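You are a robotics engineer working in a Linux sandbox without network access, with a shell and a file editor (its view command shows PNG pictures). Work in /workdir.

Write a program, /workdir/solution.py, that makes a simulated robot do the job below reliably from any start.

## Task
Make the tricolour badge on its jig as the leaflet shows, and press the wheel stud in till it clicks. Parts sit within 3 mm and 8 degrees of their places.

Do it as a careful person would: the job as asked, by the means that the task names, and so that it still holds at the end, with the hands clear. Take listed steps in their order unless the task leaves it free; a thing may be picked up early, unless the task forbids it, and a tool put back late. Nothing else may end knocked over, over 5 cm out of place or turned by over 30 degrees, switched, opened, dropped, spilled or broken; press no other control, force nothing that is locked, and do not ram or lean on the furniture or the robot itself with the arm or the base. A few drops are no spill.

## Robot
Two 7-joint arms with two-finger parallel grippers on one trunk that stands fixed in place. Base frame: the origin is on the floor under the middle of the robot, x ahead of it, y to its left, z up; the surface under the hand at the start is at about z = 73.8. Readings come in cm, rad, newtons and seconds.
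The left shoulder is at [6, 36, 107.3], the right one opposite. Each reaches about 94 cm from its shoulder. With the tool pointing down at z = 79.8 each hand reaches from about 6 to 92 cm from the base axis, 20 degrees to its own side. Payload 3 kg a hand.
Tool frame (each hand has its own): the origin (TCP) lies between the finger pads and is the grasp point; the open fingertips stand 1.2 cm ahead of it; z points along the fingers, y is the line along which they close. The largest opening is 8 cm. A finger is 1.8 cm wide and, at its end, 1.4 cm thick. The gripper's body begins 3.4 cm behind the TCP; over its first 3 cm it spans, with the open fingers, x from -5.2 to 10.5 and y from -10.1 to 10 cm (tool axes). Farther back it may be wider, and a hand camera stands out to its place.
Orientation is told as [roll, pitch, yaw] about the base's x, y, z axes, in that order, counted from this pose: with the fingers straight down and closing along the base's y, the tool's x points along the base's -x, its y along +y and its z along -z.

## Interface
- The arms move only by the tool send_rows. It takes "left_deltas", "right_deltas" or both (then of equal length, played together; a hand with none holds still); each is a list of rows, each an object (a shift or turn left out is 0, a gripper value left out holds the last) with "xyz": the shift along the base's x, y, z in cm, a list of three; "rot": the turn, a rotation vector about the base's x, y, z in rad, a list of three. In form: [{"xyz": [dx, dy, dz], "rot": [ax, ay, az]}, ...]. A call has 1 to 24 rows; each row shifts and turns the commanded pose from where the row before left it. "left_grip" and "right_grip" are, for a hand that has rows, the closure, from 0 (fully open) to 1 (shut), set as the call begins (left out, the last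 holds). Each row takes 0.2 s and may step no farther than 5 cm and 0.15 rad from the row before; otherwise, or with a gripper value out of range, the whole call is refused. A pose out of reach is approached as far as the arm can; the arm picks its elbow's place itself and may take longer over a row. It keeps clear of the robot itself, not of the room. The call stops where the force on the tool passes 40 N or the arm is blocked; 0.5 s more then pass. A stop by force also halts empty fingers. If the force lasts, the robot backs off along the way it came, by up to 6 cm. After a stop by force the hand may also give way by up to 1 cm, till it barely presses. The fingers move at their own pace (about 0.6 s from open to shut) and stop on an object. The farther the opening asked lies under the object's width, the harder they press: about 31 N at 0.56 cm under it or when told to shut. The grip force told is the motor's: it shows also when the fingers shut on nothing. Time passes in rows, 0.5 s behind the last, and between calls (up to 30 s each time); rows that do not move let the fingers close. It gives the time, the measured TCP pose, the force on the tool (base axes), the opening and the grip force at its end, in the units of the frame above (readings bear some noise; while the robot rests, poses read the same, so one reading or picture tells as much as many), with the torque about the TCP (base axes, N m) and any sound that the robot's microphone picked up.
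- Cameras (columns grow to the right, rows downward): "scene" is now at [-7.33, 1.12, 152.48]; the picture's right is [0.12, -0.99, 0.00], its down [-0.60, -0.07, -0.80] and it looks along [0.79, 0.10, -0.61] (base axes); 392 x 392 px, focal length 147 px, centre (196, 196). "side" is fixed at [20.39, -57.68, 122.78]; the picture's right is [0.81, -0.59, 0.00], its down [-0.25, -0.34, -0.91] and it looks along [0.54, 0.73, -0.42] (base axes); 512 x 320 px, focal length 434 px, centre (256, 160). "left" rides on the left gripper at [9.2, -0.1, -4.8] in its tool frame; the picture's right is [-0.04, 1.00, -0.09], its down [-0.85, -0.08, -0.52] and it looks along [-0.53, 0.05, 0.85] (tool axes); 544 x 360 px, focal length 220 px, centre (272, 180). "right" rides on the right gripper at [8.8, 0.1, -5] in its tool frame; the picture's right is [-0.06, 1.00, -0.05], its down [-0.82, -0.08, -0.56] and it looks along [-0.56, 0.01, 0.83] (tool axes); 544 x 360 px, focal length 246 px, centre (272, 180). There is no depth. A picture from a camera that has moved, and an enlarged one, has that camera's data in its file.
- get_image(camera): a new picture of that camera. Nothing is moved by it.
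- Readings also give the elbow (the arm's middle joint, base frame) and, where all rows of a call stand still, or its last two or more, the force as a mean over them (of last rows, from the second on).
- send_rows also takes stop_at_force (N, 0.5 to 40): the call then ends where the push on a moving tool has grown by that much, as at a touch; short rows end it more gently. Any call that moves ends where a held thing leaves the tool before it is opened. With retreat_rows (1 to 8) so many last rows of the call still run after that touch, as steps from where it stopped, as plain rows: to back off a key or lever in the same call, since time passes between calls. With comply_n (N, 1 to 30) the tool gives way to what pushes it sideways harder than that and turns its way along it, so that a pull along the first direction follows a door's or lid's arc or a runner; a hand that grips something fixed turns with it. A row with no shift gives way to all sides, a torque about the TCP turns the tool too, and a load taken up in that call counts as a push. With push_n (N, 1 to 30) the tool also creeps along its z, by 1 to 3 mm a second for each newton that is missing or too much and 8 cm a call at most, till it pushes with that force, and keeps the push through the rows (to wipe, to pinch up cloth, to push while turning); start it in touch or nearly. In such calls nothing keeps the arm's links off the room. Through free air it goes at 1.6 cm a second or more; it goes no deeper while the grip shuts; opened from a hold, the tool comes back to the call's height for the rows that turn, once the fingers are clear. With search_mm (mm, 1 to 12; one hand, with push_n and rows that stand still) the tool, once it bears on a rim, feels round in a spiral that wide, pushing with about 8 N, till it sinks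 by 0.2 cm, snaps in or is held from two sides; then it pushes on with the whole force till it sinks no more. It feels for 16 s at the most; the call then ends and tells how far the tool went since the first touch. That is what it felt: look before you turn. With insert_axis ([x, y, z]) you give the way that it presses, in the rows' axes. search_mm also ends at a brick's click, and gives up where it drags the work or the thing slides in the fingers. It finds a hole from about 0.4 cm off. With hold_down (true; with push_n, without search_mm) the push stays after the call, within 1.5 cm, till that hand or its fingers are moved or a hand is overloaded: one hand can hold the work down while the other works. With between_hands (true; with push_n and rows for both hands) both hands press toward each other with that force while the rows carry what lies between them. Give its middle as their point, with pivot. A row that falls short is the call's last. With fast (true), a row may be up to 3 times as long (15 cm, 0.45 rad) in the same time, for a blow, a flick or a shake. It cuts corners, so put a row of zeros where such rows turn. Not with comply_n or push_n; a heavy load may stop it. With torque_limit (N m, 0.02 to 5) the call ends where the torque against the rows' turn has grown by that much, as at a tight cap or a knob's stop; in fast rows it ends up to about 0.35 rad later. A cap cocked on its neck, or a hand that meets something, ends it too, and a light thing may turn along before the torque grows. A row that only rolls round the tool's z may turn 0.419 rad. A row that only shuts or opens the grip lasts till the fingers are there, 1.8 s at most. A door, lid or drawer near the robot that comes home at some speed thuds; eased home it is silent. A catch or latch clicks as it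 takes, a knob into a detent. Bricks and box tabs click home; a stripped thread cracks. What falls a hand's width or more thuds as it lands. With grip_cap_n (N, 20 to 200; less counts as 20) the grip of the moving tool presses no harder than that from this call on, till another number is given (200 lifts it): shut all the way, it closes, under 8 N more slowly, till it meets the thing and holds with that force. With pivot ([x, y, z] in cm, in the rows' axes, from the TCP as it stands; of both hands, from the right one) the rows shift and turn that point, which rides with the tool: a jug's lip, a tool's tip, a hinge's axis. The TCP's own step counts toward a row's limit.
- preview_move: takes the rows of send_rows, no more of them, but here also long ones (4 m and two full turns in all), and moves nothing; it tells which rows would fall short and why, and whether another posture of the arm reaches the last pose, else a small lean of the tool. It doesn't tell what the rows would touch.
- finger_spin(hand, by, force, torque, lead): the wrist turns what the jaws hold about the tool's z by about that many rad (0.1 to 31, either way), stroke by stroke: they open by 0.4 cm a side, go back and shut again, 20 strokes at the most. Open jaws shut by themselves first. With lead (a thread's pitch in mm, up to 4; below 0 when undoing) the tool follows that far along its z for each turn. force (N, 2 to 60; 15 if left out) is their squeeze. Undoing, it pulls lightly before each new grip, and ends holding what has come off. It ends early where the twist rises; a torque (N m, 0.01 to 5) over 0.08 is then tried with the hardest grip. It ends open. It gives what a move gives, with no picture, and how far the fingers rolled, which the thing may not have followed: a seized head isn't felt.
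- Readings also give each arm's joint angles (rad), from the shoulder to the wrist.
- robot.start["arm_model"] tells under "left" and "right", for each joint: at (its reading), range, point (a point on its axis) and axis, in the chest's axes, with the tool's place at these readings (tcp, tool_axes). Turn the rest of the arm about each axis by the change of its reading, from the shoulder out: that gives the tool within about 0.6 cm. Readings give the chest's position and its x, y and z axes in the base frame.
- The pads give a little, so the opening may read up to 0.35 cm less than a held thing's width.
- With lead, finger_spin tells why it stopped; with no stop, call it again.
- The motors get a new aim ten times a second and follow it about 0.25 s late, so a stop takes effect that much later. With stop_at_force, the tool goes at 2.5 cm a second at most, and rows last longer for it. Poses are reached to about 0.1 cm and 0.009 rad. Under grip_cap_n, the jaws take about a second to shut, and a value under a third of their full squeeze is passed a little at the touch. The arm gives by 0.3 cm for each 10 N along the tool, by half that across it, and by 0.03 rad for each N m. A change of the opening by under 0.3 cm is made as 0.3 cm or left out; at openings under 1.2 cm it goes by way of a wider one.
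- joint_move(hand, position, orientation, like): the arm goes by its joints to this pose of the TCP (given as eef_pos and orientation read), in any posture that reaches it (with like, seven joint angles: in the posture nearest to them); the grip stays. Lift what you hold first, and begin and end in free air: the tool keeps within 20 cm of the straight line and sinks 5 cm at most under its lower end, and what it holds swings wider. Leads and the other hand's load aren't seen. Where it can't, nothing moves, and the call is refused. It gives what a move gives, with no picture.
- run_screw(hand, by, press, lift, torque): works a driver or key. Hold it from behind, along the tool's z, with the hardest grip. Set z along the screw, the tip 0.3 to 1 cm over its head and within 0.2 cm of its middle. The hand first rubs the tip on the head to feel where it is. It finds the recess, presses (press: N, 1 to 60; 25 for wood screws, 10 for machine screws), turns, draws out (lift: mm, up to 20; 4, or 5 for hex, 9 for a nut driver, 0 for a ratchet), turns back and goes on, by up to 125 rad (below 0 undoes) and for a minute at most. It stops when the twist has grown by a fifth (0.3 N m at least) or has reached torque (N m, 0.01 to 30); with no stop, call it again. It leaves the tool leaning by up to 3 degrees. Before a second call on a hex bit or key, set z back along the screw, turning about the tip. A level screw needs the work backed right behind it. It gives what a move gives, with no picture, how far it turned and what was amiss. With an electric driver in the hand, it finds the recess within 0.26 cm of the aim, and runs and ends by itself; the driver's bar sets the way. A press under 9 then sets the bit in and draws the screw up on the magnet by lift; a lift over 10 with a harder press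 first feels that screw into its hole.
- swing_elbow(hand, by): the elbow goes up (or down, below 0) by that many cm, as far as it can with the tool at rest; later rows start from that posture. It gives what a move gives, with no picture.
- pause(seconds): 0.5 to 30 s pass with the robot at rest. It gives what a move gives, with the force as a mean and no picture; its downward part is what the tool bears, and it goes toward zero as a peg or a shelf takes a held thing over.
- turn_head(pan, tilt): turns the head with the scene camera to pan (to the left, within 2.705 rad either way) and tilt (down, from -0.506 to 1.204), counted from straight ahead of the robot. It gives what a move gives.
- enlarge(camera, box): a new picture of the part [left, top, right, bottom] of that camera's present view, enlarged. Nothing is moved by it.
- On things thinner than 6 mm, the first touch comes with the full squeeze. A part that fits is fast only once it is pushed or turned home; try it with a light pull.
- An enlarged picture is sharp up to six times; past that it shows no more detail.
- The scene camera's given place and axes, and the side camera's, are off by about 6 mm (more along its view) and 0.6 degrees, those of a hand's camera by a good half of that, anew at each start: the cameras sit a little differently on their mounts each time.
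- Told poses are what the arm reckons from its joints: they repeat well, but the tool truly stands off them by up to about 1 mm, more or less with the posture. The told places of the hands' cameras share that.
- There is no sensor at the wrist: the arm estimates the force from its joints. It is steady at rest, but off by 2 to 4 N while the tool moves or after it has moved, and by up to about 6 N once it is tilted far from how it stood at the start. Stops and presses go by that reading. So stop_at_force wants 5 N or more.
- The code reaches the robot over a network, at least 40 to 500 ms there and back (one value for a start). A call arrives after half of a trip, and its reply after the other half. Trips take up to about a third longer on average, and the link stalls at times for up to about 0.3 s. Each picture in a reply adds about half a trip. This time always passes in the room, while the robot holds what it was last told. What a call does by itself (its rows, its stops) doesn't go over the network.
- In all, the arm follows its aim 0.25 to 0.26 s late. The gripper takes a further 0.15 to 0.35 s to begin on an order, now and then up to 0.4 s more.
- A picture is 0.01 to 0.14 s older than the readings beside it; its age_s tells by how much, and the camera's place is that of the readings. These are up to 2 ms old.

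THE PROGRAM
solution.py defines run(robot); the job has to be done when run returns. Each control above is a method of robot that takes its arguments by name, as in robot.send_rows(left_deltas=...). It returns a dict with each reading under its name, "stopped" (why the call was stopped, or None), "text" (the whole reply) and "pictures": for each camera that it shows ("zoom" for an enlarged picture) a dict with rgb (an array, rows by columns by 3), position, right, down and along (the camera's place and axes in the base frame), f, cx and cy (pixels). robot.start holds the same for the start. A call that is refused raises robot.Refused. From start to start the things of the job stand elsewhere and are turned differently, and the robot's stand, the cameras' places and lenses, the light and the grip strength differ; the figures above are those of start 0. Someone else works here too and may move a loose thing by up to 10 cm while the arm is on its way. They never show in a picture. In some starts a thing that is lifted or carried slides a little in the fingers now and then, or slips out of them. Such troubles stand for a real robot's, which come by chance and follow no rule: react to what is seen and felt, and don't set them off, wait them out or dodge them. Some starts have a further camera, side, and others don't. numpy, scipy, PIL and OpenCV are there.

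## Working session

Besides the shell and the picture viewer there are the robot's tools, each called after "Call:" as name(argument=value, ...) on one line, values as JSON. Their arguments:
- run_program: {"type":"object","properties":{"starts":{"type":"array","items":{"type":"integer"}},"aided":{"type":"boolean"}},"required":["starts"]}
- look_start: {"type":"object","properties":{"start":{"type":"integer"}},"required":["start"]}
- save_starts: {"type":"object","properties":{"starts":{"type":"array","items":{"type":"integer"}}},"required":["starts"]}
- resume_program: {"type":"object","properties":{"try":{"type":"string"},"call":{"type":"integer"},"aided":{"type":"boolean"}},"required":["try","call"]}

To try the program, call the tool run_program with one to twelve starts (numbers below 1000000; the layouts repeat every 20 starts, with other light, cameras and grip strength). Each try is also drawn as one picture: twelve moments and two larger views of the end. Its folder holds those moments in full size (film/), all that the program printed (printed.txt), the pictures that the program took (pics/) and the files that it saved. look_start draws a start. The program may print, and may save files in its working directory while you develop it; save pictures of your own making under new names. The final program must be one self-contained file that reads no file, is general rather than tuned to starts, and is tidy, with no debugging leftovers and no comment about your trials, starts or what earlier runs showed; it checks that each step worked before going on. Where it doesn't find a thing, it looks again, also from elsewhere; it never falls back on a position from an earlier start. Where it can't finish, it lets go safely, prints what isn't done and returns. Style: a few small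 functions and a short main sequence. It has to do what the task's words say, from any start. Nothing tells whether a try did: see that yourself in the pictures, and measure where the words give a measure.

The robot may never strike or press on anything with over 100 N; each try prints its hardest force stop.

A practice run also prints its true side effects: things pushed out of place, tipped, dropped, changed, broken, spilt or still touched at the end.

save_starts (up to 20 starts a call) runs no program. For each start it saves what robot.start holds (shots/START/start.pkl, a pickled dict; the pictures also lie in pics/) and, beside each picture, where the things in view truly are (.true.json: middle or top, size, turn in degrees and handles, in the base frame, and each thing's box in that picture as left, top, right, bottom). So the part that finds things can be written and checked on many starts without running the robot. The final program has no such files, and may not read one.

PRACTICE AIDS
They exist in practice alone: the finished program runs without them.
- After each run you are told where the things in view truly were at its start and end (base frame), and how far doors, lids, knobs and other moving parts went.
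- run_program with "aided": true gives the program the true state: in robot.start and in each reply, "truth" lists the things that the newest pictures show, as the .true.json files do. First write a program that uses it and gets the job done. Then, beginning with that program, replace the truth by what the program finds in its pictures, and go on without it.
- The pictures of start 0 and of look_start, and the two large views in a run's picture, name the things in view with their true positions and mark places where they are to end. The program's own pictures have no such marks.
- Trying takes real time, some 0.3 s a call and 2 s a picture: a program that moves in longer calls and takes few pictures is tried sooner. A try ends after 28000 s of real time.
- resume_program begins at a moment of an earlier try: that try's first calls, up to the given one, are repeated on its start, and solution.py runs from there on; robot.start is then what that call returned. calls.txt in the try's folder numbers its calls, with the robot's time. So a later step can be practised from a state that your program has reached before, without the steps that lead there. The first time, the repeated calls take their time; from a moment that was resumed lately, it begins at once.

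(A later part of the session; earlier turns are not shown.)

```bash
cd /workdir; python3 -c "
import json,glob,pickle
for s in range(20):
    d=pickle.load(open(f'shots/{s}/start.pkl','rb'))
    print('---',s,d['left_eef_pos'],d['right_eef_pos'],list(d['pictures']), d['head pan, tilt'], d['chest position'])
    seen={}
    for f in glob.glob(f'shots/{s}/pics/*.true.json'):
        for t in json.load(open(f))['things']:
            seen[(t['name'],tuple(t['centre']))]=t
    for k,t in sorted(seen.items()):
        print('  ',t['name'],t['centre'],t.get('size'),t.get('yaw'),t.get('tilt'),t.get('foot_top_z'))
"; python3 -m pip list 2>/dev/null
```

```text
--- 0 [46.6, 23.56, 105.89] [66.9, -20.58, 100.88] ['scene', 'right', 'left', 'side'] [0.122, 0.651] [0.01, 0.0, 107.32]
   badge back [79.6, 25.0, 75.9] [5.4, 6.7, 1.9] -149.0 4 [74.6, 77.1]
   badge jig [71.7, 9.8, 76.0] [13.6, 20.0, 4.3] -90.0 0 [73.8, 78.1]
   badge tail [66.0, 24.6, 75.8] [2.0, 10.5, 0.3] -99.0 0 [75.6, 75.9]
   badge tail [66.9, 29.0, 75.8] [2.0, 10.5, 0.3] -111.0 0 [75.6, 75.9]
   badge tail [68.0, 34.0, 75.8] [2.0, 10.5, 0.3] -100.0 0 [75.6, 75.9]
   large rosette [65.4, -20.0, 75.4] [5.6, 5.6, 1.2] 54.0 0 [74.7, 76.0]
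   laundry tray [81.3, -46.6, 76.6] [22.0, 28.0, 5.5] -85.0 0 [73.8, 79.3]
   pleated fan [66.0, -5.9, 76.0] [6.8, 3.2, 0.7] -81.0 0 [75.6, 76.3]
   pleated fan [72.7, -4.9, 76.0] [6.8, 3.2, 0.7] -81.0 0 [75.6, 76.3]
   pleated fan [79.4, -3.8, 76.0] [6.8, 3.2, 0.7] -81.0 0 [75.6, 76.3]
   rosette board [73.6, -9.6, 75.7] [19.0, 21.5, 3.7] -81.0 0 [73.8, 77.5]
   small rosette [78.7, -12.2, 75.4] [3.8, 3.8, 1.2] -122.0 0 [74.7, 76.0]
   tail board [71.0, 28.7, 74.7] [15.0, 21.5, 1.8] -99.0 0 [73.8, 75.6]
   wheel stud [85.5, -17.9, 75.0] [2.4, 2.4, 3.4] -17.0 90 [73.8, 76.2]
   white t-shirt [81.9, -46.6, 77.7] None None None None
--- 1 [54.43, 27.39, 101.45] [60.84, -23.87, 103.86] ['scene', 'right', 'left', 'side'] [-0.12, 0.634] [-0.01, 0.0, 107.3]
   badge back [75.0, 15.2, 75.6] [5.4, 6.7, 1.9] -134.0 23 [73.1, 78.2]
   badge jig [64.0, 3.0, 75.9] [13.6, 20.0, 4.3] -103.0 0 [73.8, 78.1]
   badge tail [59.7, 17.3, 75.7] [2.0, 10.5, 0.3] -98.0 0 [75.6, 75.9]
   badge tail [60.8, 27.1, 75.7] [2.0, 10.5, 0.3] 75.0 0 [75.6, 75.9]
   badge tail [61.0, 22.5, 75.7] [2.0, 10.5, 0.3] -93.0 0 [75.6, 75.9]
   flag [77.7, 53.9, 75.6] None None None None
   large rosette [53.5, -23.9, 75.3] [5.6, 5.6, 1.2] -59.0 0 [74.7, 75.9]
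   laundry tray [66.0, -54.6, 76.5] [22.0, 28.0, 5.5] -94.0 0 [73.8, 79.3]
   pleated fan [58.0, -11.2, 75.9] [6.8, 3.2, 0.7] -96.0 0 [75.6, 76.3]
   pleated fan [64.8, -11.8, 75.9] [6.8, 3.2, 0.7] -96.0 0 [75.6, 76.3]
   pleated fan [71.5, -12.5, 75.9] [6.8, 3.2, 0.7] -96.0 0 [75.6, 76.3]
   rosette board [64.4, -16.6, 75.6] [19.0, 21.5, 3.7] -96.0 0 [73.8, 77.5]
   small rosette [65.4, -21.6, 75.7] [3.8, 3.8, 1.2] 120.0 0 [75.1, 76.4]
   tail board [65.1, 21.4, 74.7] [15.0, 21.5, 1.8] -97.0 0 [73.8, 75.6]
   wheel stud [70.0, -28.0, 74.6] [2.4, 2.4, 3.4] 159.0 70 [72.8, 76.4]
   white t-shirt [66.6, -54.8, 77.6] None None None None
--- 2 [55.68, 23.7, 100.59] [59.89, -27.66, 98.52] ['scene', 'right', 'left', 'side'] [-0.012, 0.953] [0.01, 0.0, 107.29]
   badge back [83.3, 26.1, 75.0] [5.4, 6.7, 1.9] -84.0 5 [73.8, 76.1]
   badge jig [70.7, -0.5, 76.0] [13.6, 20.0, 4.3] -96.0 0 [73.9, 78.2]
   badge leaflet [96.0, -6.3, 87.2] [42.0, 19.3, 26.5] -90.0 0 [73.9, 100.4]
   badge tail [67.0, 16.8, 75.8] [2.0, 10.5, 0.3] -81.0 0 [75.7, 76.0]
   badge tail [67.0, 21.8, 75.8] [2.0, 10.5, 0.3] -92.0 0 [75.7, 76.0]
   badge tail [67.1, 11.9, 75.8] [2.0, 10.5, 0.3] 97.0 0 [75.7, 76.0]
   large rosette [62.2, -29.3, 75.4] [5.6, 5.6, 1.2] -127.0 0 [74.8, 76.0]
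   laundry tray [77.6, -55.8, 76.6] [22.0, 28.0, 5.5] -89.0 0 [73.9, 79.4]
   pleated fan [66.6, -15.8, 76.0] [6.8, 3.2, 0.7] -96.0 0 [75.7, 76.4]
   pleated fan [73.4, -16.5, 76.0] [6.8, 3.2, 0.7] -96.0 0 [75.7, 76.4]
   pleated fan [80.1, -17.3, 76.0] [6.8, 3.2, 0.7] -136.0 0 [75.7, 76.4]
   rosette board [73.0, -21.3, 75.7] [19.0, 21.5, 3.7] -96.0 0 [73.9, 77.6]
   small rosette [73.9, -26.2, 75.9] [3.8, 3.8, 1.2] -96.0 0 [75.2, 76.5]
   tail board [71.7, 16.9, 74.8] [15.0, 21.5, 1.8] -91.0 0 [73.9, 75.7]
   wheel stud [62.2, -18.7, 75.1] [2.4, 2.4, 3.4] -147.0 90 [73.9, 76.3]
   white t-shirt [78.2, -55.9, 77.8] None None None None
--- 3 [65.48, 20.05, 108.4] [55.95, -30.69, 106.15] ['scene', 'right', 'left', 'side'] [-0.318, 0.705] [-0.01, -0.02, 107.31]
   badge back [75.9, 8.9, 75.3] [5.4, 6.7, 1.9] 59.0 9 [73.7, 76.8]
   badge jig [66.0, -6.6, 75.7] [13.6, 20.0, 4.3] -93.0 0 [73.5, 77.8]
   badge leaflet [92.2, 2.3, 86.8] [42.0, 19.3, 26.5] -96.0 0 [73.5, 100.1]
   badge tail [62.9, 13.7, 75.5] [2.0, 10.5, 0.3] -99.0 0 [75.3, 75.6]
   badge tail [63.2, 9.2, 75.5] [2.0, 10.5, 0.3] -91.0 0 [75.3, 75.6]
   badge tail [63.2, 19.0, 75.5] [2.0, 10.5, 0.3] -88.0 0 [75.3, 75.6]
   flag [75.3, 48.0, 75.4] None None None None
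   large rosette [55.1, -33.9, 75.1] [5.6, 5.6, 1.2] 35.0 0 [74.4, 75.7]
   pleated fan [57.4, -20.5, 75.7] [6.8, 3.2, 0.7] -94.0 0 [75.3, 76.0]
   pleated fan [64.2, -21.0, 75.7] [6.8, 3.2, 0.7] -94.0 0 [75.3, 76.0]
   pleated fan [70.9, -21.5, 75.7] [6.8, 3.2, 0.7] -94.0 0 [75.3, 76.0]
   rosette board [64.0, -25.8, 75.4] [19.0, 21.5, 3.7] -94.0 0 [73.5, 77.2]
   small rosette [69.6, -33.4, 75.1] [3.8, 3.8, 1.2] -92.0 0 [74.4, 75.7]
   tail board [67.6, 14.0, 74.4] [15.0, 21.5, 1.8] -91.0 0 [73.5, 75.3]
   wheel stud [75.9, -33.2, 74.4] [2.4, 2.4, 3.4] -154.0 70 [72.6, 76.1]
   white t-shirt [68.5, -61.0, 77.4] None None None None
--- 4 [45.89, 23.73, 106.39] [59.84, -20.36, 103.35] ['scene', 'right', 'left', 'side'] [0.223, 0.745] [0.01, 0.0, 107.3]
   badge back [75.9, 34.5, 74.7] [5.4, 6.7, 1.9] 42.0 7 [73.3, 76.0]
   badge jig [67.3, 8.7, 75.2] [13.6, 20.0, 4.3] -83.0 0 [73.0, 77.3]
   badge tail [61.9, 25.2, 75.0] [2.0, 10.5, 0.3] -83.0 0 [74.8, 75.1]
   badge tail [63.0, 29.6, 75.0] [2.0, 10.5, 0.3] -109.0 0 [74.8, 75.1]
   badge tail [64.3, 35.1, 75.0] [2.0, 10.5, 0.3] -105.0 0 [74.8, 75.1]
   large rosette [58.9, -20.2, 73.7] [5.6, 5.6, 1.2] 84.0 0 [73.0, 74.3]
   laundry tray [76.1, -46.3, 75.8] [22.0, 28.0, 5.5] -86.0 0 [73.0, 78.5]
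   pleated fan [62.4, -8.4, 75.2] [6.8, 3.2, 0.7] -74.0 0 [74.8, 75.5]
   pleated fan [68.9, -6.5, 75.2] [6.8, 3.2, 0.7] -74.0 0 [74.8, 75.5]
   pleated fan [75.5, -4.6, 75.2] [6.8, 3.2, 0.7] -74.0 0 [74.8, 75.5]
   rosette board [70.4, -11.1, 74.9] [19.0, 21.5, 3.7] -74.0 0 [73.0, 76.7]
   small rosette [70.1, -17.7, 74.6] [3.8, 3.8, 1.2] -23.0 0 [73.9, 75.2]
   tail board [67.3, 29.3, 73.9] [15.0, 21.5, 1.8] -100.0 0 [73.0, 74.8]
   wheel stud [80.3, -19.6, 74.2] [2.4, 2.4, 3.4] 162.0 90 [73.0, 75.5]
   white t-shirt [76.7, -46.3, 76.9] None None None None
--- 5 [62.84, 19.19, 100.75] [53.62, -28.09, 108.18] ['scene', 'right', 'left', 'side'] [-0.122, 0.845] [0.0, 0.0, 107.32]
   badge back [71.9, 15.3, 75.5] [5.4, 6.7, 1.9] -101.0 7 [74.2, 76.9]
   badge jig [62.2, 2.9, 76.1] [13.6, 20.0, 4.3] -89.0 0 [73.9, 78.2]
   badge leaflet [89.4, 5.4, 87.2] [42.0, 19.3, 26.5] -89.0 0 [73.9, 100.4]
   badge tail [57.6, 25.4, 75.9] [2.0, 10.5, 0.3] -92.0 0 [75.7, 76.0]
   badge tail [58.5, 20.7, 75.9] [2.0, 10.5, 0.3] -86.0 0 [75.7, 76.0]
   badge tail [58.6, 15.8, 75.9] [2.0, 10.5, 0.3] -87.0 0 [75.7, 76.0]
   large rosette [52.8, -24.7, 75.6] [5.6, 5.6, 1.2] 97.0 9 [74.5, 76.7]
   laundry tray [64.6, -53.2, 76.7] [22.0, 28.0, 5.5] -91.0 0 [73.9, 79.4]
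   pleated fan [52.2, -11.5, 76.1] [6.8, 3.2, 0.7] -110.0 0 [75.7, 76.4]
   pleated fan [59.0, -11.5, 76.1] [6.8, 3.2, 0.7] -120.0 0 [75.7, 76.4]
   pleated fan [65.8, -11.5, 76.1] [6.8, 3.2, 0.7] -113.0 0 [75.7, 76.4]
   rosette board [59.2, -16.3, 75.8] [19.0, 21.5, 3.7] -90.0 0 [73.9, 77.6]
   small rosette [62.3, -27.4, 74.6] [3.8, 3.8, 1.2] -177.0 9 [73.7, 75.6]
   tail board [62.6, 20.9, 74.8] [15.0, 21.5, 1.8] -87.0 0 [73.9, 75.7]
   wheel stud [68.4, -23.2, 76.0] [2.4, 2.4, 3.4] 127.0 90 [74.8, 77.2]
   white t-shirt [65.2, -53.3, 77.8] None None None None
--- 6 [61.97, 19.73, 98.5] [50.06, -21.38, 103.19] ['scene', 'right', 'left', 'side'] [-0.166, 0.634] [-0.01, -0.0, 107.29]
   badge back [74.8, 22.0, 75.6] [5.4, 6.7, 1.9] 77.0 3 [74.5, 76.8]
   badge jig [69.0, -4.1, 75.8] [13.6, 20.0, 4.3] -107.0 0 [73.7, 78.0]
   badge tail [62.3, 21.3, 75.6] [2.0, 10.5, 0.3] 105.0 0 [75.5, 75.8]
   badge tail [63.6, 16.1, 75.6] [2.0, 10.5, 0.3] -78.0 0 [75.5, 75.8]
   badge tail [65.1, 11.6, 75.6] [2.0, 10.5, 0.3] 85.0 0 [75.5, 75.8]
   flag [74.5, 50.5, 75.5] None None None None
   large rosette [76.7, -33.9, 75.2] [5.6, 5.6, 1.2] -167.0 0 [74.6, 75.8]
   pleated fan [64.1, -17.5, 75.8] [6.8, 3.2, 0.7] -102.0 0 [75.5, 76.2]
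   pleated fan [70.7, -18.9, 75.8] [6.8, 3.2, 0.7] -137.0 0 [75.5, 76.2]
   pleated fan [77.4, -20.2, 75.8] [6.8, 3.2, 0.7] -102.0 0 [75.5, 76.2]
   rosette board [69.9, -23.6, 75.5] [19.0, 21.5, 3.7] -102.0 0 [73.7, 77.4]
   small rosette [65.7, -26.0, 75.3] [3.8, 3.8, 1.2] 165.0 14 [74.1, 76.5]
   tail board [67.9, 17.0, 74.6] [15.0, 21.5, 1.8] -78.0 0 [73.7, 75.5]
   wheel stud [82.2, -20.2, 74.9] [2.4, 2.4, 3.4] 37.0 90 [73.7, 76.1]
--- 7 [64.02, 24.32, 105.69] [52.34, -29.74, 100.57] ['scene', 'right', 'left', 'side'] [-0.145, 0.648] [-0.0, -0.01, 107.32]
   badge back [74.2, 24.4, 75.1] [5.4, 6.7, 1.9] 96.0 9 [73.6, 76.6]
   badge jig [63.1, -0.2, 75.7] [13.6, 20.0, 4.3] -95.0 0 [73.5, 77.8]
   badge tail [59.8, 14.0, 75.5] [2.0, 10.5, 0.3] -94.0 0 [75.3, 75.7]
   badge tail [60.2, 19.2, 75.5] [2.0, 10.5, 0.3] 64.0 0 [75.3, 75.7]
   badge tail [60.8, 23.9, 75.5] [2.0, 10.5, 0.3] 68.0 0 [75.3, 75.7]
   flag [75.2, 51.3, 75.4] None None None None
   large rosette [48.4, -28.0, 75.2] [5.6, 5.6, 1.2] 23.0 9 [74.1, 76.4]
   laundry tray [60.2, -56.8, 76.3] [22.0, 28.0, 5.5] -96.0 0 [73.5, 79.0]
   pleated fan [49.8, -18.1, 75.7] [6.8, 3.2, 0.7] -83.0 0 [75.3, 76.0]
   pleated fan [56.5, -17.2, 75.7] [6.8, 3.2, 0.7] -83.0 0 [75.3, 76.0]
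   pleated fan [63.1, -16.0, 75.7] [6.8, 3.2, 0.7] -29.0 0 [75.3, 76.0]
   rosette board [57.3, -21.9, 75.4] [19.0, 21.5, 3.7] -83.0 0 [73.5, 77.2]
   small rosette [58.5, -30.4, 75.1] [3.8, 3.8, 1.2] -145.0 0 [74.4, 75.7]
   tail board [64.4, 18.5, 74.4] [15.0, 21.5, 1.8] -99.0 0 [73.5, 75.3]
   wheel stud [69.5, -26.1, 75.6] [2.4, 2.4, 3.4] 24.0 90 [74.4, 76.8]
   white t-shirt [60.8, -57.0, 77.4] None None None None
--- 8 [57.12, 33.13, 107.59] [54.78, -19.4, 102.14] ['scene', 'right', 'left', 'side'] [0.14, 0.82] [-0.01, -0.0, 107.29]
   badge back [83.3, 22.0, 75.0] [5.4, 6.7, 1.9] 93.0 7 [73.7, 76.3]
   badge jig [73.4, 10.1, 76.4] [13.6, 20.0, 4.3] -105.0 0 [74.3, 78.6]
   badge tail [63.9, 27.1, 76.2] [2.0, 10.5, 0.3] -102.0 0 [76.1, 76.4]
   badge tail [65.2, 31.3, 76.2] [2.0, 10.5, 0.3] -98.0 0 [76.1, 76.4]
   badge tail [65.8, 36.2, 76.2] [2.0, 10.5, 0.3] -106.0 0 [76.1, 76.4]
   large rosette [61.0, -12.4, 75.9] [5.6, 5.6, 1.2] -110.0 8 [74.8, 77.0]
   laundry tray [77.1, -45.3, 77.0] [22.0, 28.0, 5.5] -88.0 0 [74.3, 79.8]
   pleated fan [65.6, -5.4, 76.4] [6.8, 3.2, 0.7] -105.0 0 [76.1, 76.8]
   pleated fan [72.1, -7.1, 76.4] [6.8, 3.2, 0.7] -105.0 0 [76.1, 76.8]
   pleated fan [78.7, -8.9, 76.4] [6.8, 3.2, 0.7] -105.0 0 [76.1, 76.8]
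   rosette board [71.1, -11.8, 76.1] [19.0, 21.5, 3.7] -105.0 0 [74.3, 78.0]
   small rosette [72.1, -19.1, 75.9] [3.8, 3.8, 1.2] -37.0 14 [74.7, 77.2]
   tail board [69.0, 30.3, 75.2] [15.0, 21.5, 1.8] -104.0 0 [74.3, 76.1]
   wheel stud [86.5, -6.6, 75.1] [2.4, 2.4, 3.4] -110.0 70 [72.9, 77.3]
   white t-shirt [77.7, -45.4, 78.2] None None None None
--- 9 [50.36, 22.67, 102.39] [53.64, -33.14, 107.59] ['scene', 'right', 'left', 'side'] [0.047, 0.723] [0.01, -0.0, 107.3]
   badge back [80.3, 10.7, 76.0] [5.4, 6.7, 1.9] 58.0 7 [74.6, 77.3]
   badge jig [69.8, -1.8, 76.5] [13.6, 20.0, 4.3] -96.0 0 [74.3, 78.6]
   badge tail [69.0, 13.2, 76.3] [2.0, 10.5, 0.3] 71.0 0 [76.1, 76.4]
   badge tail [69.8, 22.6, 76.3] [2.0, 10.5, 0.3] 102.0 0 [76.1, 76.4]
   badge tail [69.9, 17.7, 76.3] [2.0, 10.5, 0.3] -95.0 0 [76.1, 76.4]
   large rosette [58.7, -30.2, 75.1] [5.6, 5.6, 1.2] -122.0 9 [73.9, 76.3]
   laundry tray [68.7, -58.0, 77.1] [22.0, 28.0, 5.5] -96.0 0 [74.3, 79.8]
   pleated fan [62.2, -15.1, 76.5] [6.8, 3.2, 0.7] -102.0 0 [76.1, 76.8]
   pleated fan [68.9, -16.4, 76.5] [6.8, 3.2, 0.7] -66.0 0 [76.1, 76.8]
   pleated fan [75.5, -17.9, 76.5] [6.8, 3.2, 0.7] -102.0 0 [76.1, 76.8]
   rosette board [68.0, -21.2, 76.2] [19.0, 21.5, 3.7] -102.0 0 [74.3, 78.0]
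   small rosette [68.4, -26.2, 76.3] [3.8, 3.8, 1.2] -102.0 0 [75.7, 76.9]
   tail board [74.2, 17.3, 75.2] [15.0, 21.5, 1.8] -95.0 0 [74.3, 76.1]
   wheel stud [75.1, -25.1, 76.4] [2.4, 2.4, 3.4] -166.0 90 [75.2, 77.6]
   white t-shirt [69.3, -58.2, 78.2] None None None None
--- 10 [53.4, 31.26, 100.83] [54.69, -12.5, 106.2] ['scene', 'right', 'left', 'side'] [0.016, 0.969] [-0.01, -0.0, 107.29]
   badge back [79.0, 28.2, 75.2] [5.4, 6.7, 1.9] -103.0 16 [73.4, 77.0]
   badge jig [68.1, 8.7, 75.9] [13.6, 20.0, 4.3] -88.0 0 [73.7, 78.0]
   badge leaflet [91.3, -2.4, 87.0] [42.0, 19.3, 26.5] -88.0 0 [73.7, 100.3]
   badge tail [62.4, 29.5, 75.4] [2.0, 10.5, 0.3] -65.0 7 [74.6, 76.2]
   badge tail [62.6, 25.6, 75.7] [2.0, 10.5, 0.3] 110.0 0 [75.5, 75.9]
   badge tail [62.9, 20.5, 75.7] [2.0, 10.5, 0.3] -82.0 0 [75.5, 75.9]
   flag [74.3, 62.1, 75.6] None None None None
   large rosette [58.1, -18.8, 75.3] [5.6, 5.6, 1.2] 17.0 0 [74.6, 75.9]
   pleated fan [61.8, -6.6, 75.9] [6.8, 3.2, 0.7] -94.0 0 [75.5, 76.2]
   pleated fan [68.6, -7.1, 75.9] [6.8, 3.2, 0.7] -94.0 0 [75.5, 76.2]
   pleated fan [75.3, -7.3, 75.9] [6.8, 3.2, 0.7] -47.0 0 [75.5, 76.2]
   rosette board [68.4, -11.9, 75.6] [19.0, 21.5, 3.7] -94.0 0 [73.7, 77.4]
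   small rosette [66.9, -14.5, 75.3] [3.8, 3.8, 1.2] 177.0 0 [74.6, 75.9]
   tail board [67.0, 25.6, 74.6] [15.0, 21.5, 1.8] -85.0 0 [73.7, 75.5]
   wheel stud [78.1, -20.8, 75.8] [2.4, 2.4, 3.4] 32.0 90 [74.6, 77.0]
--- 11 [49.28, 27.34, 104.56] [65.83, -18.31, 105.43] ['scene', 'right', 'left', 'side'] [-0.045, 0.843] [0.01, 0.02, 107.29]
   badge back [82.8, 26.5, 75.9] [5.4, 6.7, 1.9] 174.0 16 [74.0, 77.8]
   badge jig [68.4, 5.7, 76.8] [13.6, 20.0, 4.3] -94.0 0 [74.7, 79.0]
   badge tail [65.2, 29.6, 76.6] [2.0, 10.5, 0.3] -107.0 0 [76.5, 76.8]
   badge tail [65.3, 24.6, 76.6] [2.0, 10.5, 0.3] -92.0 0 [76.5, 76.8]
   badge tail [65.6, 19.8, 76.6] [2.0, 10.5, 0.3] 84.0 0 [76.5, 76.8]
   large rosette [57.4, -23.5, 75.4] [5.6, 5.6, 1.2] 167.0 7 [74.3, 76.6]
   laundry tray [69.2, -50.5, 77.4] [22.0, 28.0, 5.5] -94.0 0 [74.7, 80.2]
   pleated fan [62.4, -8.3, 76.8] [6.8, 3.2, 0.7] -69.0 0 [76.5, 77.2]
   pleated fan [69.2, -8.1, 76.8] [6.8, 3.2, 0.7] -63.0 0 [76.5, 77.2]
   pleated fan [76.0, -8.0, 76.8] [6.8, 3.2, 0.7] -89.0 0 [76.5, 77.2]
   rosette board [69.4, -12.9, 76.5] [19.0, 21.5, 3.7] -89.0 0 [74.7, 78.4]
   small rosette [73.5, -18.7, 76.3] [3.8, 3.8, 1.2] -45.0 11 [75.2, 77.4]
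   tail board [70.0, 24.7, 75.6] [15.0, 21.5, 1.8] -88.0 0 [74.7, 76.5]
   wheel stud [79.3, -15.2, 76.8] [2.4, 2.4, 3.4] -14.0 90 [75.6, 78.0]
   white t-shirt [69.8, -50.6, 78.6] None None None None
--- 12 [61.37, 31.92, 105.89] [58.43, -24.22, 107.29] ['scene', 'right', 'left', 'side'] [0.051, 0.651] [-0.0, 0.0, 107.28]
   badge back [73.0, 26.9, 75.6] [5.4, 6.7, 1.9] 84.0 18 [73.6, 77.7]
   badge jig [62.9, 4.2, 76.4] [13.6, 20.0, 4.3] -95.0 0 [74.2, 78.5]
   badge tail [58.4, 21.1, 76.2] [2.0, 10.5, 0.3] 93.0 0 [76.0, 76.4]
   badge tail [58.4, 26.1, 76.2] [2.0, 10.5, 0.3] -88.0 0 [76.0, 76.4]
   badge tail [58.5, 16.0, 75.9] [2.0, 10.5, 0.3] 63.0 6 [75.1, 76.6]
   flag [75.3, 56.5, 76.1] None None None None
   large rosette [56.1, -21.3, 76.2] [5.6, 5.6, 1.2] 143.0 0 [75.6, 76.8]
   laundry tray [62.8, -52.0, 77.0] [22.0, 28.0, 5.5] -95.0 0 [74.2, 79.7]
   pleated fan [55.5, -11.7, 76.4] [6.8, 3.2, 0.7] -91.0 0 [76.0, 76.7]
   pleated fan [62.3, -11.8, 76.4] [6.8, 3.2, 0.7] -91.0 0 [76.0, 76.7]
   pleated fan [69.1, -12.0, 76.4] [6.8, 3.2, 0.7] -91.0 0 [76.0, 76.7]
   rosette board [62.4, -16.6, 76.1] [19.0, 21.5, 3.7] -91.0 0 [74.2, 77.9]
   small rosette [62.2, -24.8, 75.8] [3.8, 3.8, 1.2] 109.0 0 [75.1, 76.4]
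   tail board [62.9, 21.4, 75.1] [15.0, 21.5, 1.8] -88.0 0 [74.2, 76.0]
   wheel stud [62.8, -18.4, 76.3] [2.4, 2.4, 3.4] -164.0 90 [75.1, 77.5]
   white t-shirt [63.4, -52.1, 78.1] None None None None
--- 13 [58.4, 23.2, 103.8] [57.3, -23.27, 101.75] ['scene', 'right', 'left', 'side'] [-0.014, 0.716] [0.01, -0.02, 107.29]
   badge back [72.6, 35.2, 76.0] [5.4, 6.7, 1.9] -167.0 18 [74.1, 77.9]
   badge jig [70.1, 8.5, 76.8] [13.6, 20.0, 4.3] -87.0 0 [74.7, 79.0]
   badge tail [63.8, 30.1, 76.6] [2.0, 10.5, 0.3] 108.0 0 [76.5, 76.8]
   badge tail [64.8, 25.6, 76.6] [2.0, 10.5, 0.3] -69.0 0 [76.5, 76.8]
   badge tail [65.1, 20.9, 76.6] [2.0, 10.5, 0.3] -81.0 0 [76.5, 76.8]
   large rosette [58.3, -14.6, 76.3] [5.6, 5.6, 1.2] 114.0 9 [75.1, 77.5]
   laundry tray [73.5, -48.2, 77.4] [22.0, 28.0, 5.5] -91.0 0 [74.7, 80.2]
   pleated fan [61.6, -6.0, 76.8] [6.8, 3.2, 0.7] -91.0 0 [76.5, 77.2]
   pleated fan [68.4, -6.2, 76.8] [6.8, 3.2, 0.7] -75.0 0 [76.5, 77.2]
   pleated fan [75.1, -6.1, 76.8] [6.8, 3.2, 0.7] -20.0 0 [76.5, 77.2]
   rosette board [68.5, -11.0, 76.5] [19.0, 21.5, 3.7] -91.0 0 [74.7, 78.4]
   small rosette [72.7, -19.1, 76.2] [3.8, 3.8, 1.2] -51.0 0 [75.6, 76.8]
   tail board [68.6, 26.3, 75.6] [15.0, 21.5, 1.8] -81.0 0 [74.7, 76.5]
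   wheel stud [80.7, -17.8, 75.9] [2.4, 2.4, 3.4] 64.0 90 [74.4, 77.4]
   white t-shirt [74.1, -48.3, 78.6] None None None None
--- 14 [65.2, 15.89, 103.37] [59.29, -28.7, 103.8] ['scene', 'right', 'left', 'side'] [0.007, 0.922] [0.01, -0.01, 107.31]
   badge back [74.0, 10.6, 74.7] [5.4, 6.7, 1.9] 91.0 8 [73.3, 76.1]
   badge jig [66.9, -1.0, 75.2] [13.6, 20.0, 4.3] -91.0 0 [73.1, 77.4]
   badge leaflet [92.1, -5.4, 86.3] [42.0, 19.3, 26.5] -88.0 0 [73.1, 99.6]
   badge tail [60.8, 12.7, 75.0] [2.0, 10.5, 0.3] 71.0 0 [74.9, 75.2]
   badge tail [62.1, 17.0, 75.0] [2.0, 10.5, 0.3] -99.0 0 [74.9, 75.2]
   badge tail [62.1, 22.0, 75.0] [2.0, 10.5, 0.3] -115.0 0 [74.9, 75.2]
   large rosette [55.4, -27.5, 74.3] [5.6, 5.6, 1.2] 68.0 25 [72.1, 76.5]
   laundry tray [70.8, -57.1, 75.8] [22.0, 28.0, 5.5] -91.0 0 [73.1, 78.6]
   pleated fan [58.0, -20.4, 75.2] [6.8, 3.2, 0.7] -73.0 0 [74.9, 75.6]
   pleated fan [64.5, -18.3, 75.2] [6.8, 3.2, 0.7] -73.0 0 [74.9, 75.6]
   pleated fan [71.0, -16.3, 75.2] [6.8, 3.2, 0.7] -73.0 0 [74.9, 75.6]
   rosette board [66.1, -22.9, 74.9] [19.0, 21.5, 3.7] -73.0 0 [73.1, 76.8]
   small rosette [69.6, -29.3, 74.7] [3.8, 3.8, 1.2] 158.0 15 [73.4, 76.0]
   tail board [65.9, 17.0, 74.0] [15.0, 21.5, 1.8] -94.0 0 [73.1, 74.9]
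   wheel stud [53.7, -20.4, 75.2] [2.4, 2.4, 3.4] -162.0 90 [74.0, 76.4]
   white t-shirt [71.4, -57.2, 77.0] None None None None
--- 15 [62.95, 30.47, 100.13] [52.29, -23.8, 103.45] ['scene', 'right', 'left', 'side'] [0.133, 0.585] [0.0, 0.01, 107.29]
   badge back [83.1, 20.4, 75.2] [5.4, 6.7, 1.9] 154.0 7 [73.9, 76.5]
   badge jig [72.1, 3.7, 76.6] [13.6, 20.0, 4.3] -96.0 0 [74.4, 78.7]
   badge tail [64.2, 22.3, 76.4] [2.0, 10.5, 0.3] -104.0 0 [76.2, 76.6]
   badge tail [66.3, 27.3, 76.4] [2.0, 10.5, 0.3] 70.0 0 [76.2, 76.6]
   badge tail [68.5, 31.7, 76.4] [2.0, 10.5, 0.3] -108.0 0 [76.2, 76.6]
   flag [79.9, 58.2, 76.3] None None None None
   large rosette [64.3, -21.1, 76.4] [5.6, 5.6, 1.2] -170.0 0 [75.8, 77.0]
   laundry tray [73.5, -50.8, 77.2] [22.0, 28.0, 5.5] -91.0 0 [74.4, 79.9]
   pleated fan [64.6, -11.5, 76.6] [6.8, 3.2, 0.7] -96.0 0 [76.2, 76.9]
   pleated fan [71.4, -12.2, 76.6] [6.8, 3.2, 0.7] -96.0 0 [76.2, 76.9]
   pleated fan [78.2, -12.9, 76.6] [6.8, 3.2, 0.7] -83.0 0 [76.2, 76.9]
   rosette board [71.0, -17.0, 76.3] [19.0, 21.5, 3.7] -97.0 0 [74.4, 78.1]
   small rosette [74.4, -15.9, 76.0] [3.8, 3.8, 1.2] 124.0 0 [75.3, 76.6]
   tail board [70.4, 25.2, 75.3] [15.0, 21.5, 1.8] -113.0 0 [74.4, 76.2]
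   wheel stud [62.3, -24.7, 75.7] [2.4, 2.4, 3.4] 180.0 91 [74.2, 77.1]
   white t-shirt [74.1, -50.9, 78.3] None None None None
--- 16 [58.23, 17.56, 105.52] [57.96, -27.32, 107.69] ['scene', 'right', 'left', 'side'] [-0.063, 0.895] [-0.02, 0.0, 107.31]
   badge back [64.8, 25.7, 75.8] [5.4, 6.7, 1.9] 153.0 8 [74.3, 77.2]
   badge jig [62.7, 1.5, 76.3] [13.6, 20.0, 4.3] -94.0 0 [74.1, 78.4]
   badge leaflet [85.8, 7.6, 87.4] [42.0, 19.3, 26.5] -91.0 0 [74.1, 100.7]
   badge tail [53.0, 17.0, 76.1] [2.0, 10.5, 0.3] -88.0 0 [75.9, 76.2]
   badge tail [53.3, 21.2, 76.1] [2.0, 10.5, 0.3] -107.0 0 [75.9, 76.2]
   badge tail [53.5, 26.1, 76.1] [2.0, 10.5, 0.3] 82.0 0 [75.9, 76.2]
   large rosette [53.0, -22.9, 76.1] [5.6, 5.6, 1.2] -92.0 0 [75.5, 76.7]
   laundry tray [66.9, -54.5, 76.9] [22.0, 28.0, 5.5] -88.0 0 [74.1, 79.6]
   pleated fan [52.8, -13.2, 76.3] [6.8, 3.2, 0.7] -94.0 0 [75.9, 76.6]
   pleated fan [59.6, -13.6, 76.3] [6.8, 3.2, 0.7] -96.0 0 [75.9, 76.6]
   pleated fan [66.4, -14.1, 76.3] [6.8, 3.2, 0.7] -94.0 0 [75.9, 76.6]
   rosette board [59.5, -18.4, 76.0] [19.0, 21.5, 3.7] -94.0 0 [74.1, 77.8]
   small rosette [60.6, -23.3, 76.1] [3.8, 3.8, 1.2] -94.0 0 [75.5, 76.7]
   tail board [57.7, 21.1, 75.0] [15.0, 21.5, 1.8] -96.0 0 [74.1, 75.9]
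   wheel stud [71.7, -21.5, 75.0] [2.4, 2.4, 3.4] -94.0 70 [72.8, 77.1]
   white t-shirt [67.4, -54.5, 78.0] None None None None
--- 17 [52.06, 16.35, 104.28] [56.73, -32.64, 102.73] ['scene', 'right', 'left', 'side'] [-0.185, 0.771] [0.0, 0.0, 107.3]
   badge back [78.1, 13.7, 75.1] [5.4, 6.7, 1.9] -137.0 3 [73.9, 76.3]
   badge jig [67.7, -3.4, 76.2] [13.6, 20.0, 4.3] -98.0 0 [74.0, 78.3]
   badge tail [59.2, 11.2, 76.0] [2.0, 10.5, 0.3] -85.0 0 [75.8, 76.1]
   badge tail [59.8, 16.1, 76.0] [2.0, 10.5, 0.3] -94.0 0 [75.8, 76.1]
   badge tail [61.5, 20.7, 76.0] [2.0, 10.5, 0.3] -121.0 0 [75.8, 76.1]
   large rosette [51.9, -31.0, 75.2] [5.6, 5.6, 1.2] -60.0 24 [73.0, 77.4]
   laundry tray [64.2, -59.4, 76.8] [22.0, 28.0, 5.5] -95.0 0 [74.0, 79.5]
   pleated fan [56.8, -16.5, 76.2] [6.8, 3.2, 0.7] -108.0 0 [75.8, 76.5]
   pleated fan [63.3, -18.6, 76.2] [6.8, 3.2, 0.7] -108.0 0 [75.8, 76.5]
   pleated fan [69.7, -20.7, 76.2] [6.8, 3.2, 0.7] -108.0 0 [75.8, 76.5]
   rosette board [61.9, -23.2, 75.9] [19.0, 21.5, 3.7] -108.0 0 [74.0, 77.7]
   small rosette [59.4, -29.6, 75.7] [3.8, 3.8, 1.2] -67.0 12 [74.6, 76.7]
   tail board [64.4, 15.1, 74.9] [15.0, 21.5, 1.8] -105.0 0 [74.0, 75.8]
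   wheel stud [69.1, -33.3, 76.1] [2.4, 2.4, 3.4] 98.0 90 [74.9, 77.3]
   white t-shirt [64.8, -59.5, 77.9] None None None None
--- 18 [60.89, 33.01, 100.09] [55.52, -23.84, 101.99] ['scene', 'right', 'left', 'side'] [-0.059, 0.667] [-0.01, 0.02, 107.28]
   badge back [65.5, 25.8, 75.9] [5.4, 6.7, 1.9] 22.0 3 [74.7, 77.0]
   badge jig [59.5, 0.8, 76.1] [13.6, 20.0, 4.3] -89.0 0 [73.9, 78.2]
   badge leaflet [85.3, -6.1, 87.2] [42.0, 19.3, 26.5] -85.0 0 [73.9, 100.5]
   badge tail [53.3, 24.0, 75.9] [2.0, 10.5, 0.3] 87.0 0 [75.7, 76.0]
   badge tail [55.1, 19.6, 75.9] [2.0, 10.5, 0.3] -81.0 0 [75.7, 76.0]
   badge tail [55.6, 14.4, 75.9] [2.0, 10.5, 0.3] -80.0 0 [75.7, 76.0]
   flag [66.5, 54.1, 75.8] None None None None
   large rosette [48.9, -23.1, 75.1] [5.6, 5.6, 1.2] -94.0 24 [73.4, 76.9]
   pleated fan [53.8, -12.8, 76.1] [6.8, 3.2, 0.7] -92.0 0 [75.7, 76.4]
   pleated fan [60.6, -13.0, 76.1] [6.8, 3.2, 0.7] -92.0 0 [75.7, 76.4]
   pleated fan [67.4, -13.2, 76.1] [6.8, 3.2, 0.7] -92.0 0 [75.7, 76.4]
   rosette board [60.7, -17.8, 75.8] [19.0, 21.5, 3.7] -92.0 0 [73.9, 77.6]
   small rosette [56.6, -21.2, 75.6] [3.8, 3.8, 1.2] 59.0 19 [74.1, 77.1]
   tail board [58.8, 20.6, 74.8] [15.0, 21.5, 1.8] -76.0 0 [73.9, 75.7]
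   wheel stud [53.7, -28.9, 74.8] [2.4, 2.4, 3.4] 56.0 70 [72.6, 76.9]
   white t-shirt [66.0, -55.2, 77.8] None None None None
--- 19 [58.71, 10.4, 107.25] [55.19, -36.72, 101.41] ['scene', 'right', 'left', 'side'] [-0.065, 0.733] [-0.0, -0.0, 107.29]
   badge back [76.2, 16.6, 76.1] [5.4, 6.7, 1.9] -111.0 7 [74.8, 77.4]
   badge jig [70.5, -7.8, 76.6] [13.6, 20.0, 4.3] -93.0 0 [74.5, 78.8]
   badge tail [64.1, 5.9, 76.4] [2.0, 10.5, 0.3] 64.0 0 [76.3, 76.6]
   badge tail [64.9, 15.4, 76.4] [2.0, 10.5, 0.3] -98.0 0 [76.3, 76.6]
   badge tail [65.1, 10.6, 76.4] [2.0, 10.5, 0.3] -99.0 0 [76.3, 76.6]
   large rosette [57.7, -32.0, 75.7] [5.6, 5.6, 1.2] -151.0 26 [73.6, 77.8]
   laundry tray [71.8, -64.0, 77.2] [22.0, 28.0, 5.5] -93.0 0 [74.5, 80.0]
   pleated fan [61.1, -25.2, 76.6] [6.8, 3.2, 0.7] -80.0 0 [76.3, 77.0]
   pleated fan [67.8, -24.0, 76.6] [6.8, 3.2, 0.7] -67.0 0 [76.3, 77.0]
   pleated fan [74.3, -22.6, 76.6] [6.8, 3.2, 0.7] -25.0 0 [76.3, 77.0]
   rosette board [68.8, -28.7, 76.3] [19.0, 21.5, 3.7] -80.0 0 [74.5, 78.2]
   small rosette [67.0, -35.3, 76.0] [3.8, 3.8, 1.2] 35.0 0 [75.4, 76.6]
   tail board [69.1, 10.2, 75.4] [15.0, 21.5, 1.8] -97.0 0 [74.5, 76.3]
   wheel stud [77.1, -30.2, 76.6] [2.4, 2.4, 3.4] 8.0 90 [75.4, 77.8]
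   white t-shirt [72.4, -64.2, 78.4] None None None None
```

```bash
cd /workdir; mkdir -p dev; cat > dev/base.py <<'EOF'
import numpy as np, json
from scipy.spatial.transform import Rotation as Rot
from PIL import Image
R0 = np.diag([-1.0, 1.0, -1.0])
class Bot:
    def __init__(s, robot):
        s.r = robot; s.last = robot.start; s.n = 0
    def pose(s, h):
        return np.array(s.last[h+'_eef_pos']), Rot.from_euler('xyz', s.last[h+'_orientation'])
    def move(s, h, p=None, rpy=None, R=None, step=4.0, grip=None, **kw):
        p0, r0 = s.pose(h)
        p = p0 if p is None else np.array(p, float)
        r = R if R is not None else (r0 if rpy is None else Rot.from_euler('xyz', rpy))
        rv = (r*r0.inv()).as_rotvec()
        n = int(max(1, np.ceil(np.linalg.norm(p-p0)/step), np.ceil(np.linalg.norm(rv)/0.14)))
        row = {'xyz': ((p-p0)/n).tolist(), 'rot': (rv/n).tolist()}
        while n > 0:
            k = min(n, 24); n -= k
            a = {h+'_deltas': [row]*k}
            if grip is not None: a[h+'_grip'] = grip
            s.last = s.r.send_rows(**a, **kw)
            if s.last['stopped']:
                print('stopped', s.last['stopped']); break
        return s.last
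    def save(s, name, pic):
        Image.fromarray(pic['rgb']).save(name+'.png')
        json.dump({k: (np.asarray(v).tolist()) for k, v in pic.items() if k != 'rgb'}, open(name+'.json', 'w'))
    def img(s, cam, name=None):
        o = s.r.get_image(camera=cam); p = o['pictures'][cam]
        if name: s.save(name, p)
        s.o = o
        return p
    def zoom(s, cam, box, name=None):
        o = s.r.enlarge(camera=cam, box=[int(b) for b in box]); p = o['pictures']['zoom']
        if name: s.save(name, p)
        s.o = o
        return p
def proj(pic, P):
    d = np.asarray(P, float) - np.array(pic['position'])
    z = d @ np.array(pic['along'])
    return np.stack([pic['cx'] + pic['f']*(d @ np.array(pic['right']))/z, pic['cy'] + pic['f']*(d @ np.array(pic['down']))/z], -1)
EOF
cat > dev/e1.py <<'EOF'
def run(robot):
    b = Bot(robot)
    print(robot.start.keys()); print(robot.start['truth'])
    T = robot.start['truth']
    T = T['things'] if isinstance(T, dict) else T
    o = b.move('left', [45, 38, 105]); print(o['text']); print(o.keys(), o['pictures'].keys())
    b.move('right', [45, -38, 105])
    p = b.img('scene', 'scene')
    print(b.o['text'])
    c = proj(p, [96, -6.3, 87.2])
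    z = b.zoom('scene', [c[0]-33, c[1]-33, c[0]+33, c[1]+33], 'leaf_scene'); print(b.o['text'], z['rgb'].shape, {k:v for k,v in z.items() if k!='rgb'})
    b.move('right', [66, -6, 103], [0, -0.6, 0])
    p = b.img('right', 'leaf_r')
    c = proj(p, [96, -6.3, 87.2])
    for i in range(3):
        for j in range(2):
            x = c[0] + (i-1)*100; y = c[1] + (j-.5)*100
            z = b.zoom('right', [x-75, y-60, x+75, y+60], f'leaf_{i}{j}'); print(z['rgb'].shape)
    b.zoom('right', [c[0]-165, max(0,c[1]-120), c[0]+165, c[1]+120], f'leaf_all')
    for t in T:
        if t['name'] in ('badge jig', 'rosette board'):
            c = np.array(t['centre'])
            b.move('right', c + [-4, 0, 16], [0, 0, 0])
            p = b.img('right', t['name'].replace(' ', '_'))
            u = proj(p, c)
            b.zoom('right', [u[0]-140, max(0,u[1]-130), u[0]+140, u[1]+100], t['name'].replace(' ', '_')+'_z')
    b.move('right', [45, -38, 105])
    for t in T:
        if t['name'] in ('tail board', 'badge back'):
            c = np.array(t['centre'])
            b.move('left', c + [-4, 0, 16], [0, 0, 0])
            p = b.img('left', t['name'].replace(' ', '_'))
            u = proj(p, c); k = 1 if 'board' in t['name'] else .4
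            b.zoom('left', [u[0]-140*k, max(0,u[1]-130*k), u[0]+140*k, u[1]+100*k], t['name'].replace(' ', '_')+'_z')
EOF
cat dev/base.py dev/e1.py > solution.py
```

```text
(no output)
```

Call:
run_program(starts=[2], aided=true)

```text
start 2: the program ran to its end; ended at 26 s after 26 calls; force stops 0; side effects: none; picture: runs/002_start2/film.png
truly, at the start (base frame, cm): badge back middle [83.3, 26.1, 75.0], turned -84.0 degrees; badge tail middle [67.1, 11.9, 75.8], turned 97.0 degrees; badge tail middle [67.0, 21.8, 75.8], turned -92.0 degrees; badge tail middle [67.0, 16.8, 75.8], turned -81.0 degrees; pleated fan middle [66.6, -15.8, 76.0], turned -96.0 degrees; pleated fan middle [73.4, -16.5, 76.0], turned -96.0 degrees; pleated fan middle [80.1, -17.3, 76.0], turned -136.0 degrees; large rosette middle [62.2, -29.3, 75.4], turned -127.0 degrees; small rosette middle [73.9, -26.2, 75.9], turned -96.0 degrees; wheel stud middle [62.2, -18.7, 75.1], turned -147.0 degrees; rosette board middle [73.0, -21.3, 75.7], turned -96.0 degrees; tail board middle [71.7, 16.9, 74.8], turned -91.0 degrees; badge jig middle [70.7, -0.5, 76.0], turned -96.0 degrees; white t-shirt middle [78.2, -55.9, 77.8], its own corners (two of the hem, then the upper outer ends) [[78.1, -49.7, 74.4], [78.6, -56.0, 74.4], [68.9, -60.0, 74.4], [85.9, -50.9, 74.4]], the middle of its top edge [78.0, -65.0, 74.6], 19% lying open; laundry tray middle [77.6, -55.8, 76.6], turned -89.0 degrees; badge leaflet middle [96.0, -6.3, 87.2], turned -90.0 degrees
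truly, at the end (base frame, cm): badge back middle [83.3, 26.1, 75.0], turned -84.0 degrees; badge tail middle [67.1, 11.9, 75.8], turned 97.0 degrees; badge tail middle [67.0, 21.8, 75.8], turned -92.0 degrees; badge tail middle [67.0, 16.8, 75.8], turned -81.0 degrees; pleated fan middle [66.6, -15.8, 76.0], turned -96.0 degrees; pleated fan middle [73.4, -16.5, 76.0], turned -96.0 degrees; pleated fan middle [80.1, -17.3, 76.0], turned -136.0 degrees; large rosette middle [62.2, -29.3, 75.4], turned -127.0 degrees; small rosette middle [73.9, -26.2, 75.9], turned -96.0 degrees; wheel stud middle [62.2, -18.7, 75.1], turned -147.0 degrees; tail board middle [71.7, 16.9, 74.8], turned -91.0 degrees; badge jig middle [70.7, -0.5, 76.0], turned -96.0 degrees; badge leaflet middle [96.0, -6.3, 87.2], turned -90.0 degrees; flag middle [79.9, 53.3, 75.7], its own corners [[77.1, 45.7, 74.4], [74.0, 55.3, 74.0], [74.4, 61.9, 74.0], [89.5, 50.1, 74.1]], 36% lying open; rosette board middle [73.0, -21.3, 75.7], turned -96.0 degrees
4.8], 'size': [15.0, 21.5, 1.8], 'yaw': -91.0, 'tilt': 0, 'foot_top_z': [73.9, 75.7]}, {'name': 'badge jig', 'centre': [70.7, -0.5, 76.0], 'size': [13.6, 20.0, 4.3], 'yaw': -96.0, 'tilt': 0, 'foot_top_z': [73.9, 78.2]}, {'name': 'white t-shirt', 'centre': [78.2, -55.9, 77.8], 'corners': [[67.4, -55.7, 74.8], [74.3, -65.7, 75.4], [87.8, -52.6, 75.0], [80.9, -46.3, 78.1]], 'top_z': 86.6, 'own_corners': [[78.1, -49.7, 74.4], [78.6, -56.0, 74.4], [68.9, -60.0, 74.4], [85.9, -50.9, 74.4]], 'lies_open': 0.19, 'neck': [78.0, -65.0, 74.6]}, {'name': 'laundry tray', 'centre': [77.6, -55.8, 76.6], 'size': [22.0, 28.0, 5.5], 'yaw': -89.0, 'tilt': 0, 'foot_top_z': [73.9, 79.4]}, {'name': 'badge leaflet', 'centre': [96.0, -6.3, 87.2], 'size': [42.0, 19.3, 26.5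], 'yaw': -90.0, 'tilt': 0, 'foot_top_z': [73.9, 100.4]}]
time: 1.6
left_eef_pos: [44.88, 37.97, 104.95]
left_orientation: [-0.004, 0.0, 0.0]
left_ft_force: [0.2, -1.6, -0.3]
left_ft_torque: [0.31, -0.08, 0.0]
left_finger_gap: 7.99
left_grasp_force: 0.1
left_joint angles: [0.033, -0.464, -0.08, 2.599, -0.04, 1.005, -0.017]
left_elbow: [-0.82, 36.92, 139.2]
right_eef_pos: [59.9, -27.66, 98.5]
right_orientation: [0.0, 0.0, 0.0]
right_ft_force: [-0.4, 0.4, -0.8]
right_ft_torque: [-0.09, 0.06, 0.1]
right_finger_gap: 7.99
right_grasp_force: 0.1
right_joint angles: [0.098, 0.096, 0.056, 2.185, -0.007, 0.86, 0.159]
right_elbow: [17.09, -34.4, 137.99]
left joints allow a turn about the tool's z of: [4.363, -2.967]
chest position: [0.03, -0.01, 107.29]
chest axes: [[1.0, 0.0001, -0.0002], [-0.0001, 1.0, 0.0001], [0.0002, -0.0001, 1.0]]
head pan, tilt: [-0.012, 0.953]
dict_keys(['stopped', 'text', 'time', 'left_eef_pos', 'left_orientation', 'left_ft_force', 'left_ft_torque', 'left_finger_gap', 'left_grasp_force', 'left_joint angles', 'left_elbow', 'right_eef_pos', 'right_orientation', 'right_ft_force', 'right_ft_torque', 'right_finger_gap', 'right_grasp_force', 'right_joint angles', 'right_elbow', "left joints allow a turn about the tool's z of", 'chest position', 'chest axes', 'head pan, tilt', 'truth', 'pictures']) dict_keys([])
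taken
5.94 times; it has an f, cx and cy of its own (392, 392, 3) {'position': array([-8.8100e+00, -9.0000e-02,  1.4994e+02]), 'right': array([-0.012 , -0.9999,  0.    ]), 'down': array([-0.8149,  0.0098, -0.5795]), 'along': array([ 0.5795, -0.007 , -0.815 ]), 'f': 1021.2, 'cx': 154.4, 'cy': 647.4, 'age_s': 0.026}
(360, 544, 3)
(360, 544, 3)
(360, 544, 3)
(360, 544, 3)
(360, 544, 3)
(360, 544, 3)
```

```bash
cd /workdir; ls runs/002_start2 runs/002_start2/*/; cat runs/002_start2/calls.txt | cut -c1-200
```

```text
runs/002_start2:
badge_back.json
badge_back.png
badge_back_z.json
badge_back_z.png
badge_jig.json
badge_jig.png
badge_jig_z.json
badge_jig_z.png
calls.txt
film
film.png
leaf_00.json
leaf_00.png
leaf_01.json
leaf_01.png
leaf_10.json
leaf_10.png
leaf_11.json
leaf_11.png
leaf_20.json
leaf_20.png
leaf_21.json
leaf_21.png
leaf_all.json
leaf_all.png
leaf_r.json
leaf_r.png
leaf_scene.json
leaf_scene.png
pics
printed.txt
rosette_board.json
rosette_board.png
rosette_board_z.json
rosette_board_z.png
scene.json
scene.png
solution.py
tail_board.json
tail_board.png
tail_board_z.json
tail_board_z.png

runs/002_start2/film/:
00_0s.png
01_0s.png
02_4s.png
03_4s.png
04_9s.png
05_9s.png
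06_15s.png
07_15s.png
08_22s.png
09_22s.png
10_26s.png
11_26s.png

runs/002_start2/pics/:
000_left.json
000_left.png
000_right.json
000_right.png
000_scene.json
000_scene.png
000_side.json
000_side.png
003_scene.json
003_scene.png
004_zoom.json
004_zoom.png
006_right.json
006_right.png
007_zoom.json
007_zoom.png
008_zoom.json
008_zoom.png
009_zoom.json
009_zoom.png
010_zoom.json
010_zoom.png
012_zoom.json
012_zoom.png
013_zoom.json
013_zoom.png
014_zoom.json
014_zoom.png
016_right.json
016_right.png
017_zoom.json
017_zoom.png
020_right.json
020_right.png
021_zoom.json
021_zoom.png
025_left.json
025_left.png
026_zoom.json
026_zoom.png
028_left.json
028_left.png
029_zoom.json
029_zoom.png
1 1.6 s send_rows
2 3.4 s send_rows
3 3.6 s get_image
4 4.0 s enlarge
5 6.8 s send_rows
6 7.1 s get_image
7 7.5 s enlarge
8 7.9 s enlarge
9 8.3 s enlarge
10 8.7 s enlarge
11 9.2 s enlarge
12 9.6 s enlarge
13 10.0 s enlarge
14 12.1 s send_rows
15 12.3 s get_image
16 12.7 s enlarge
17 14.8 s send_rows
18 15.0 s get_image
19 15.4 s enlarge
20 18.8 s send_rows
21 22.2 s send_rows
22 22.4 s get_image
23 22.8 s enlarge
24 25.3 s send_rows
25 25.5 s get_image
26 25.9 s enlarge
```

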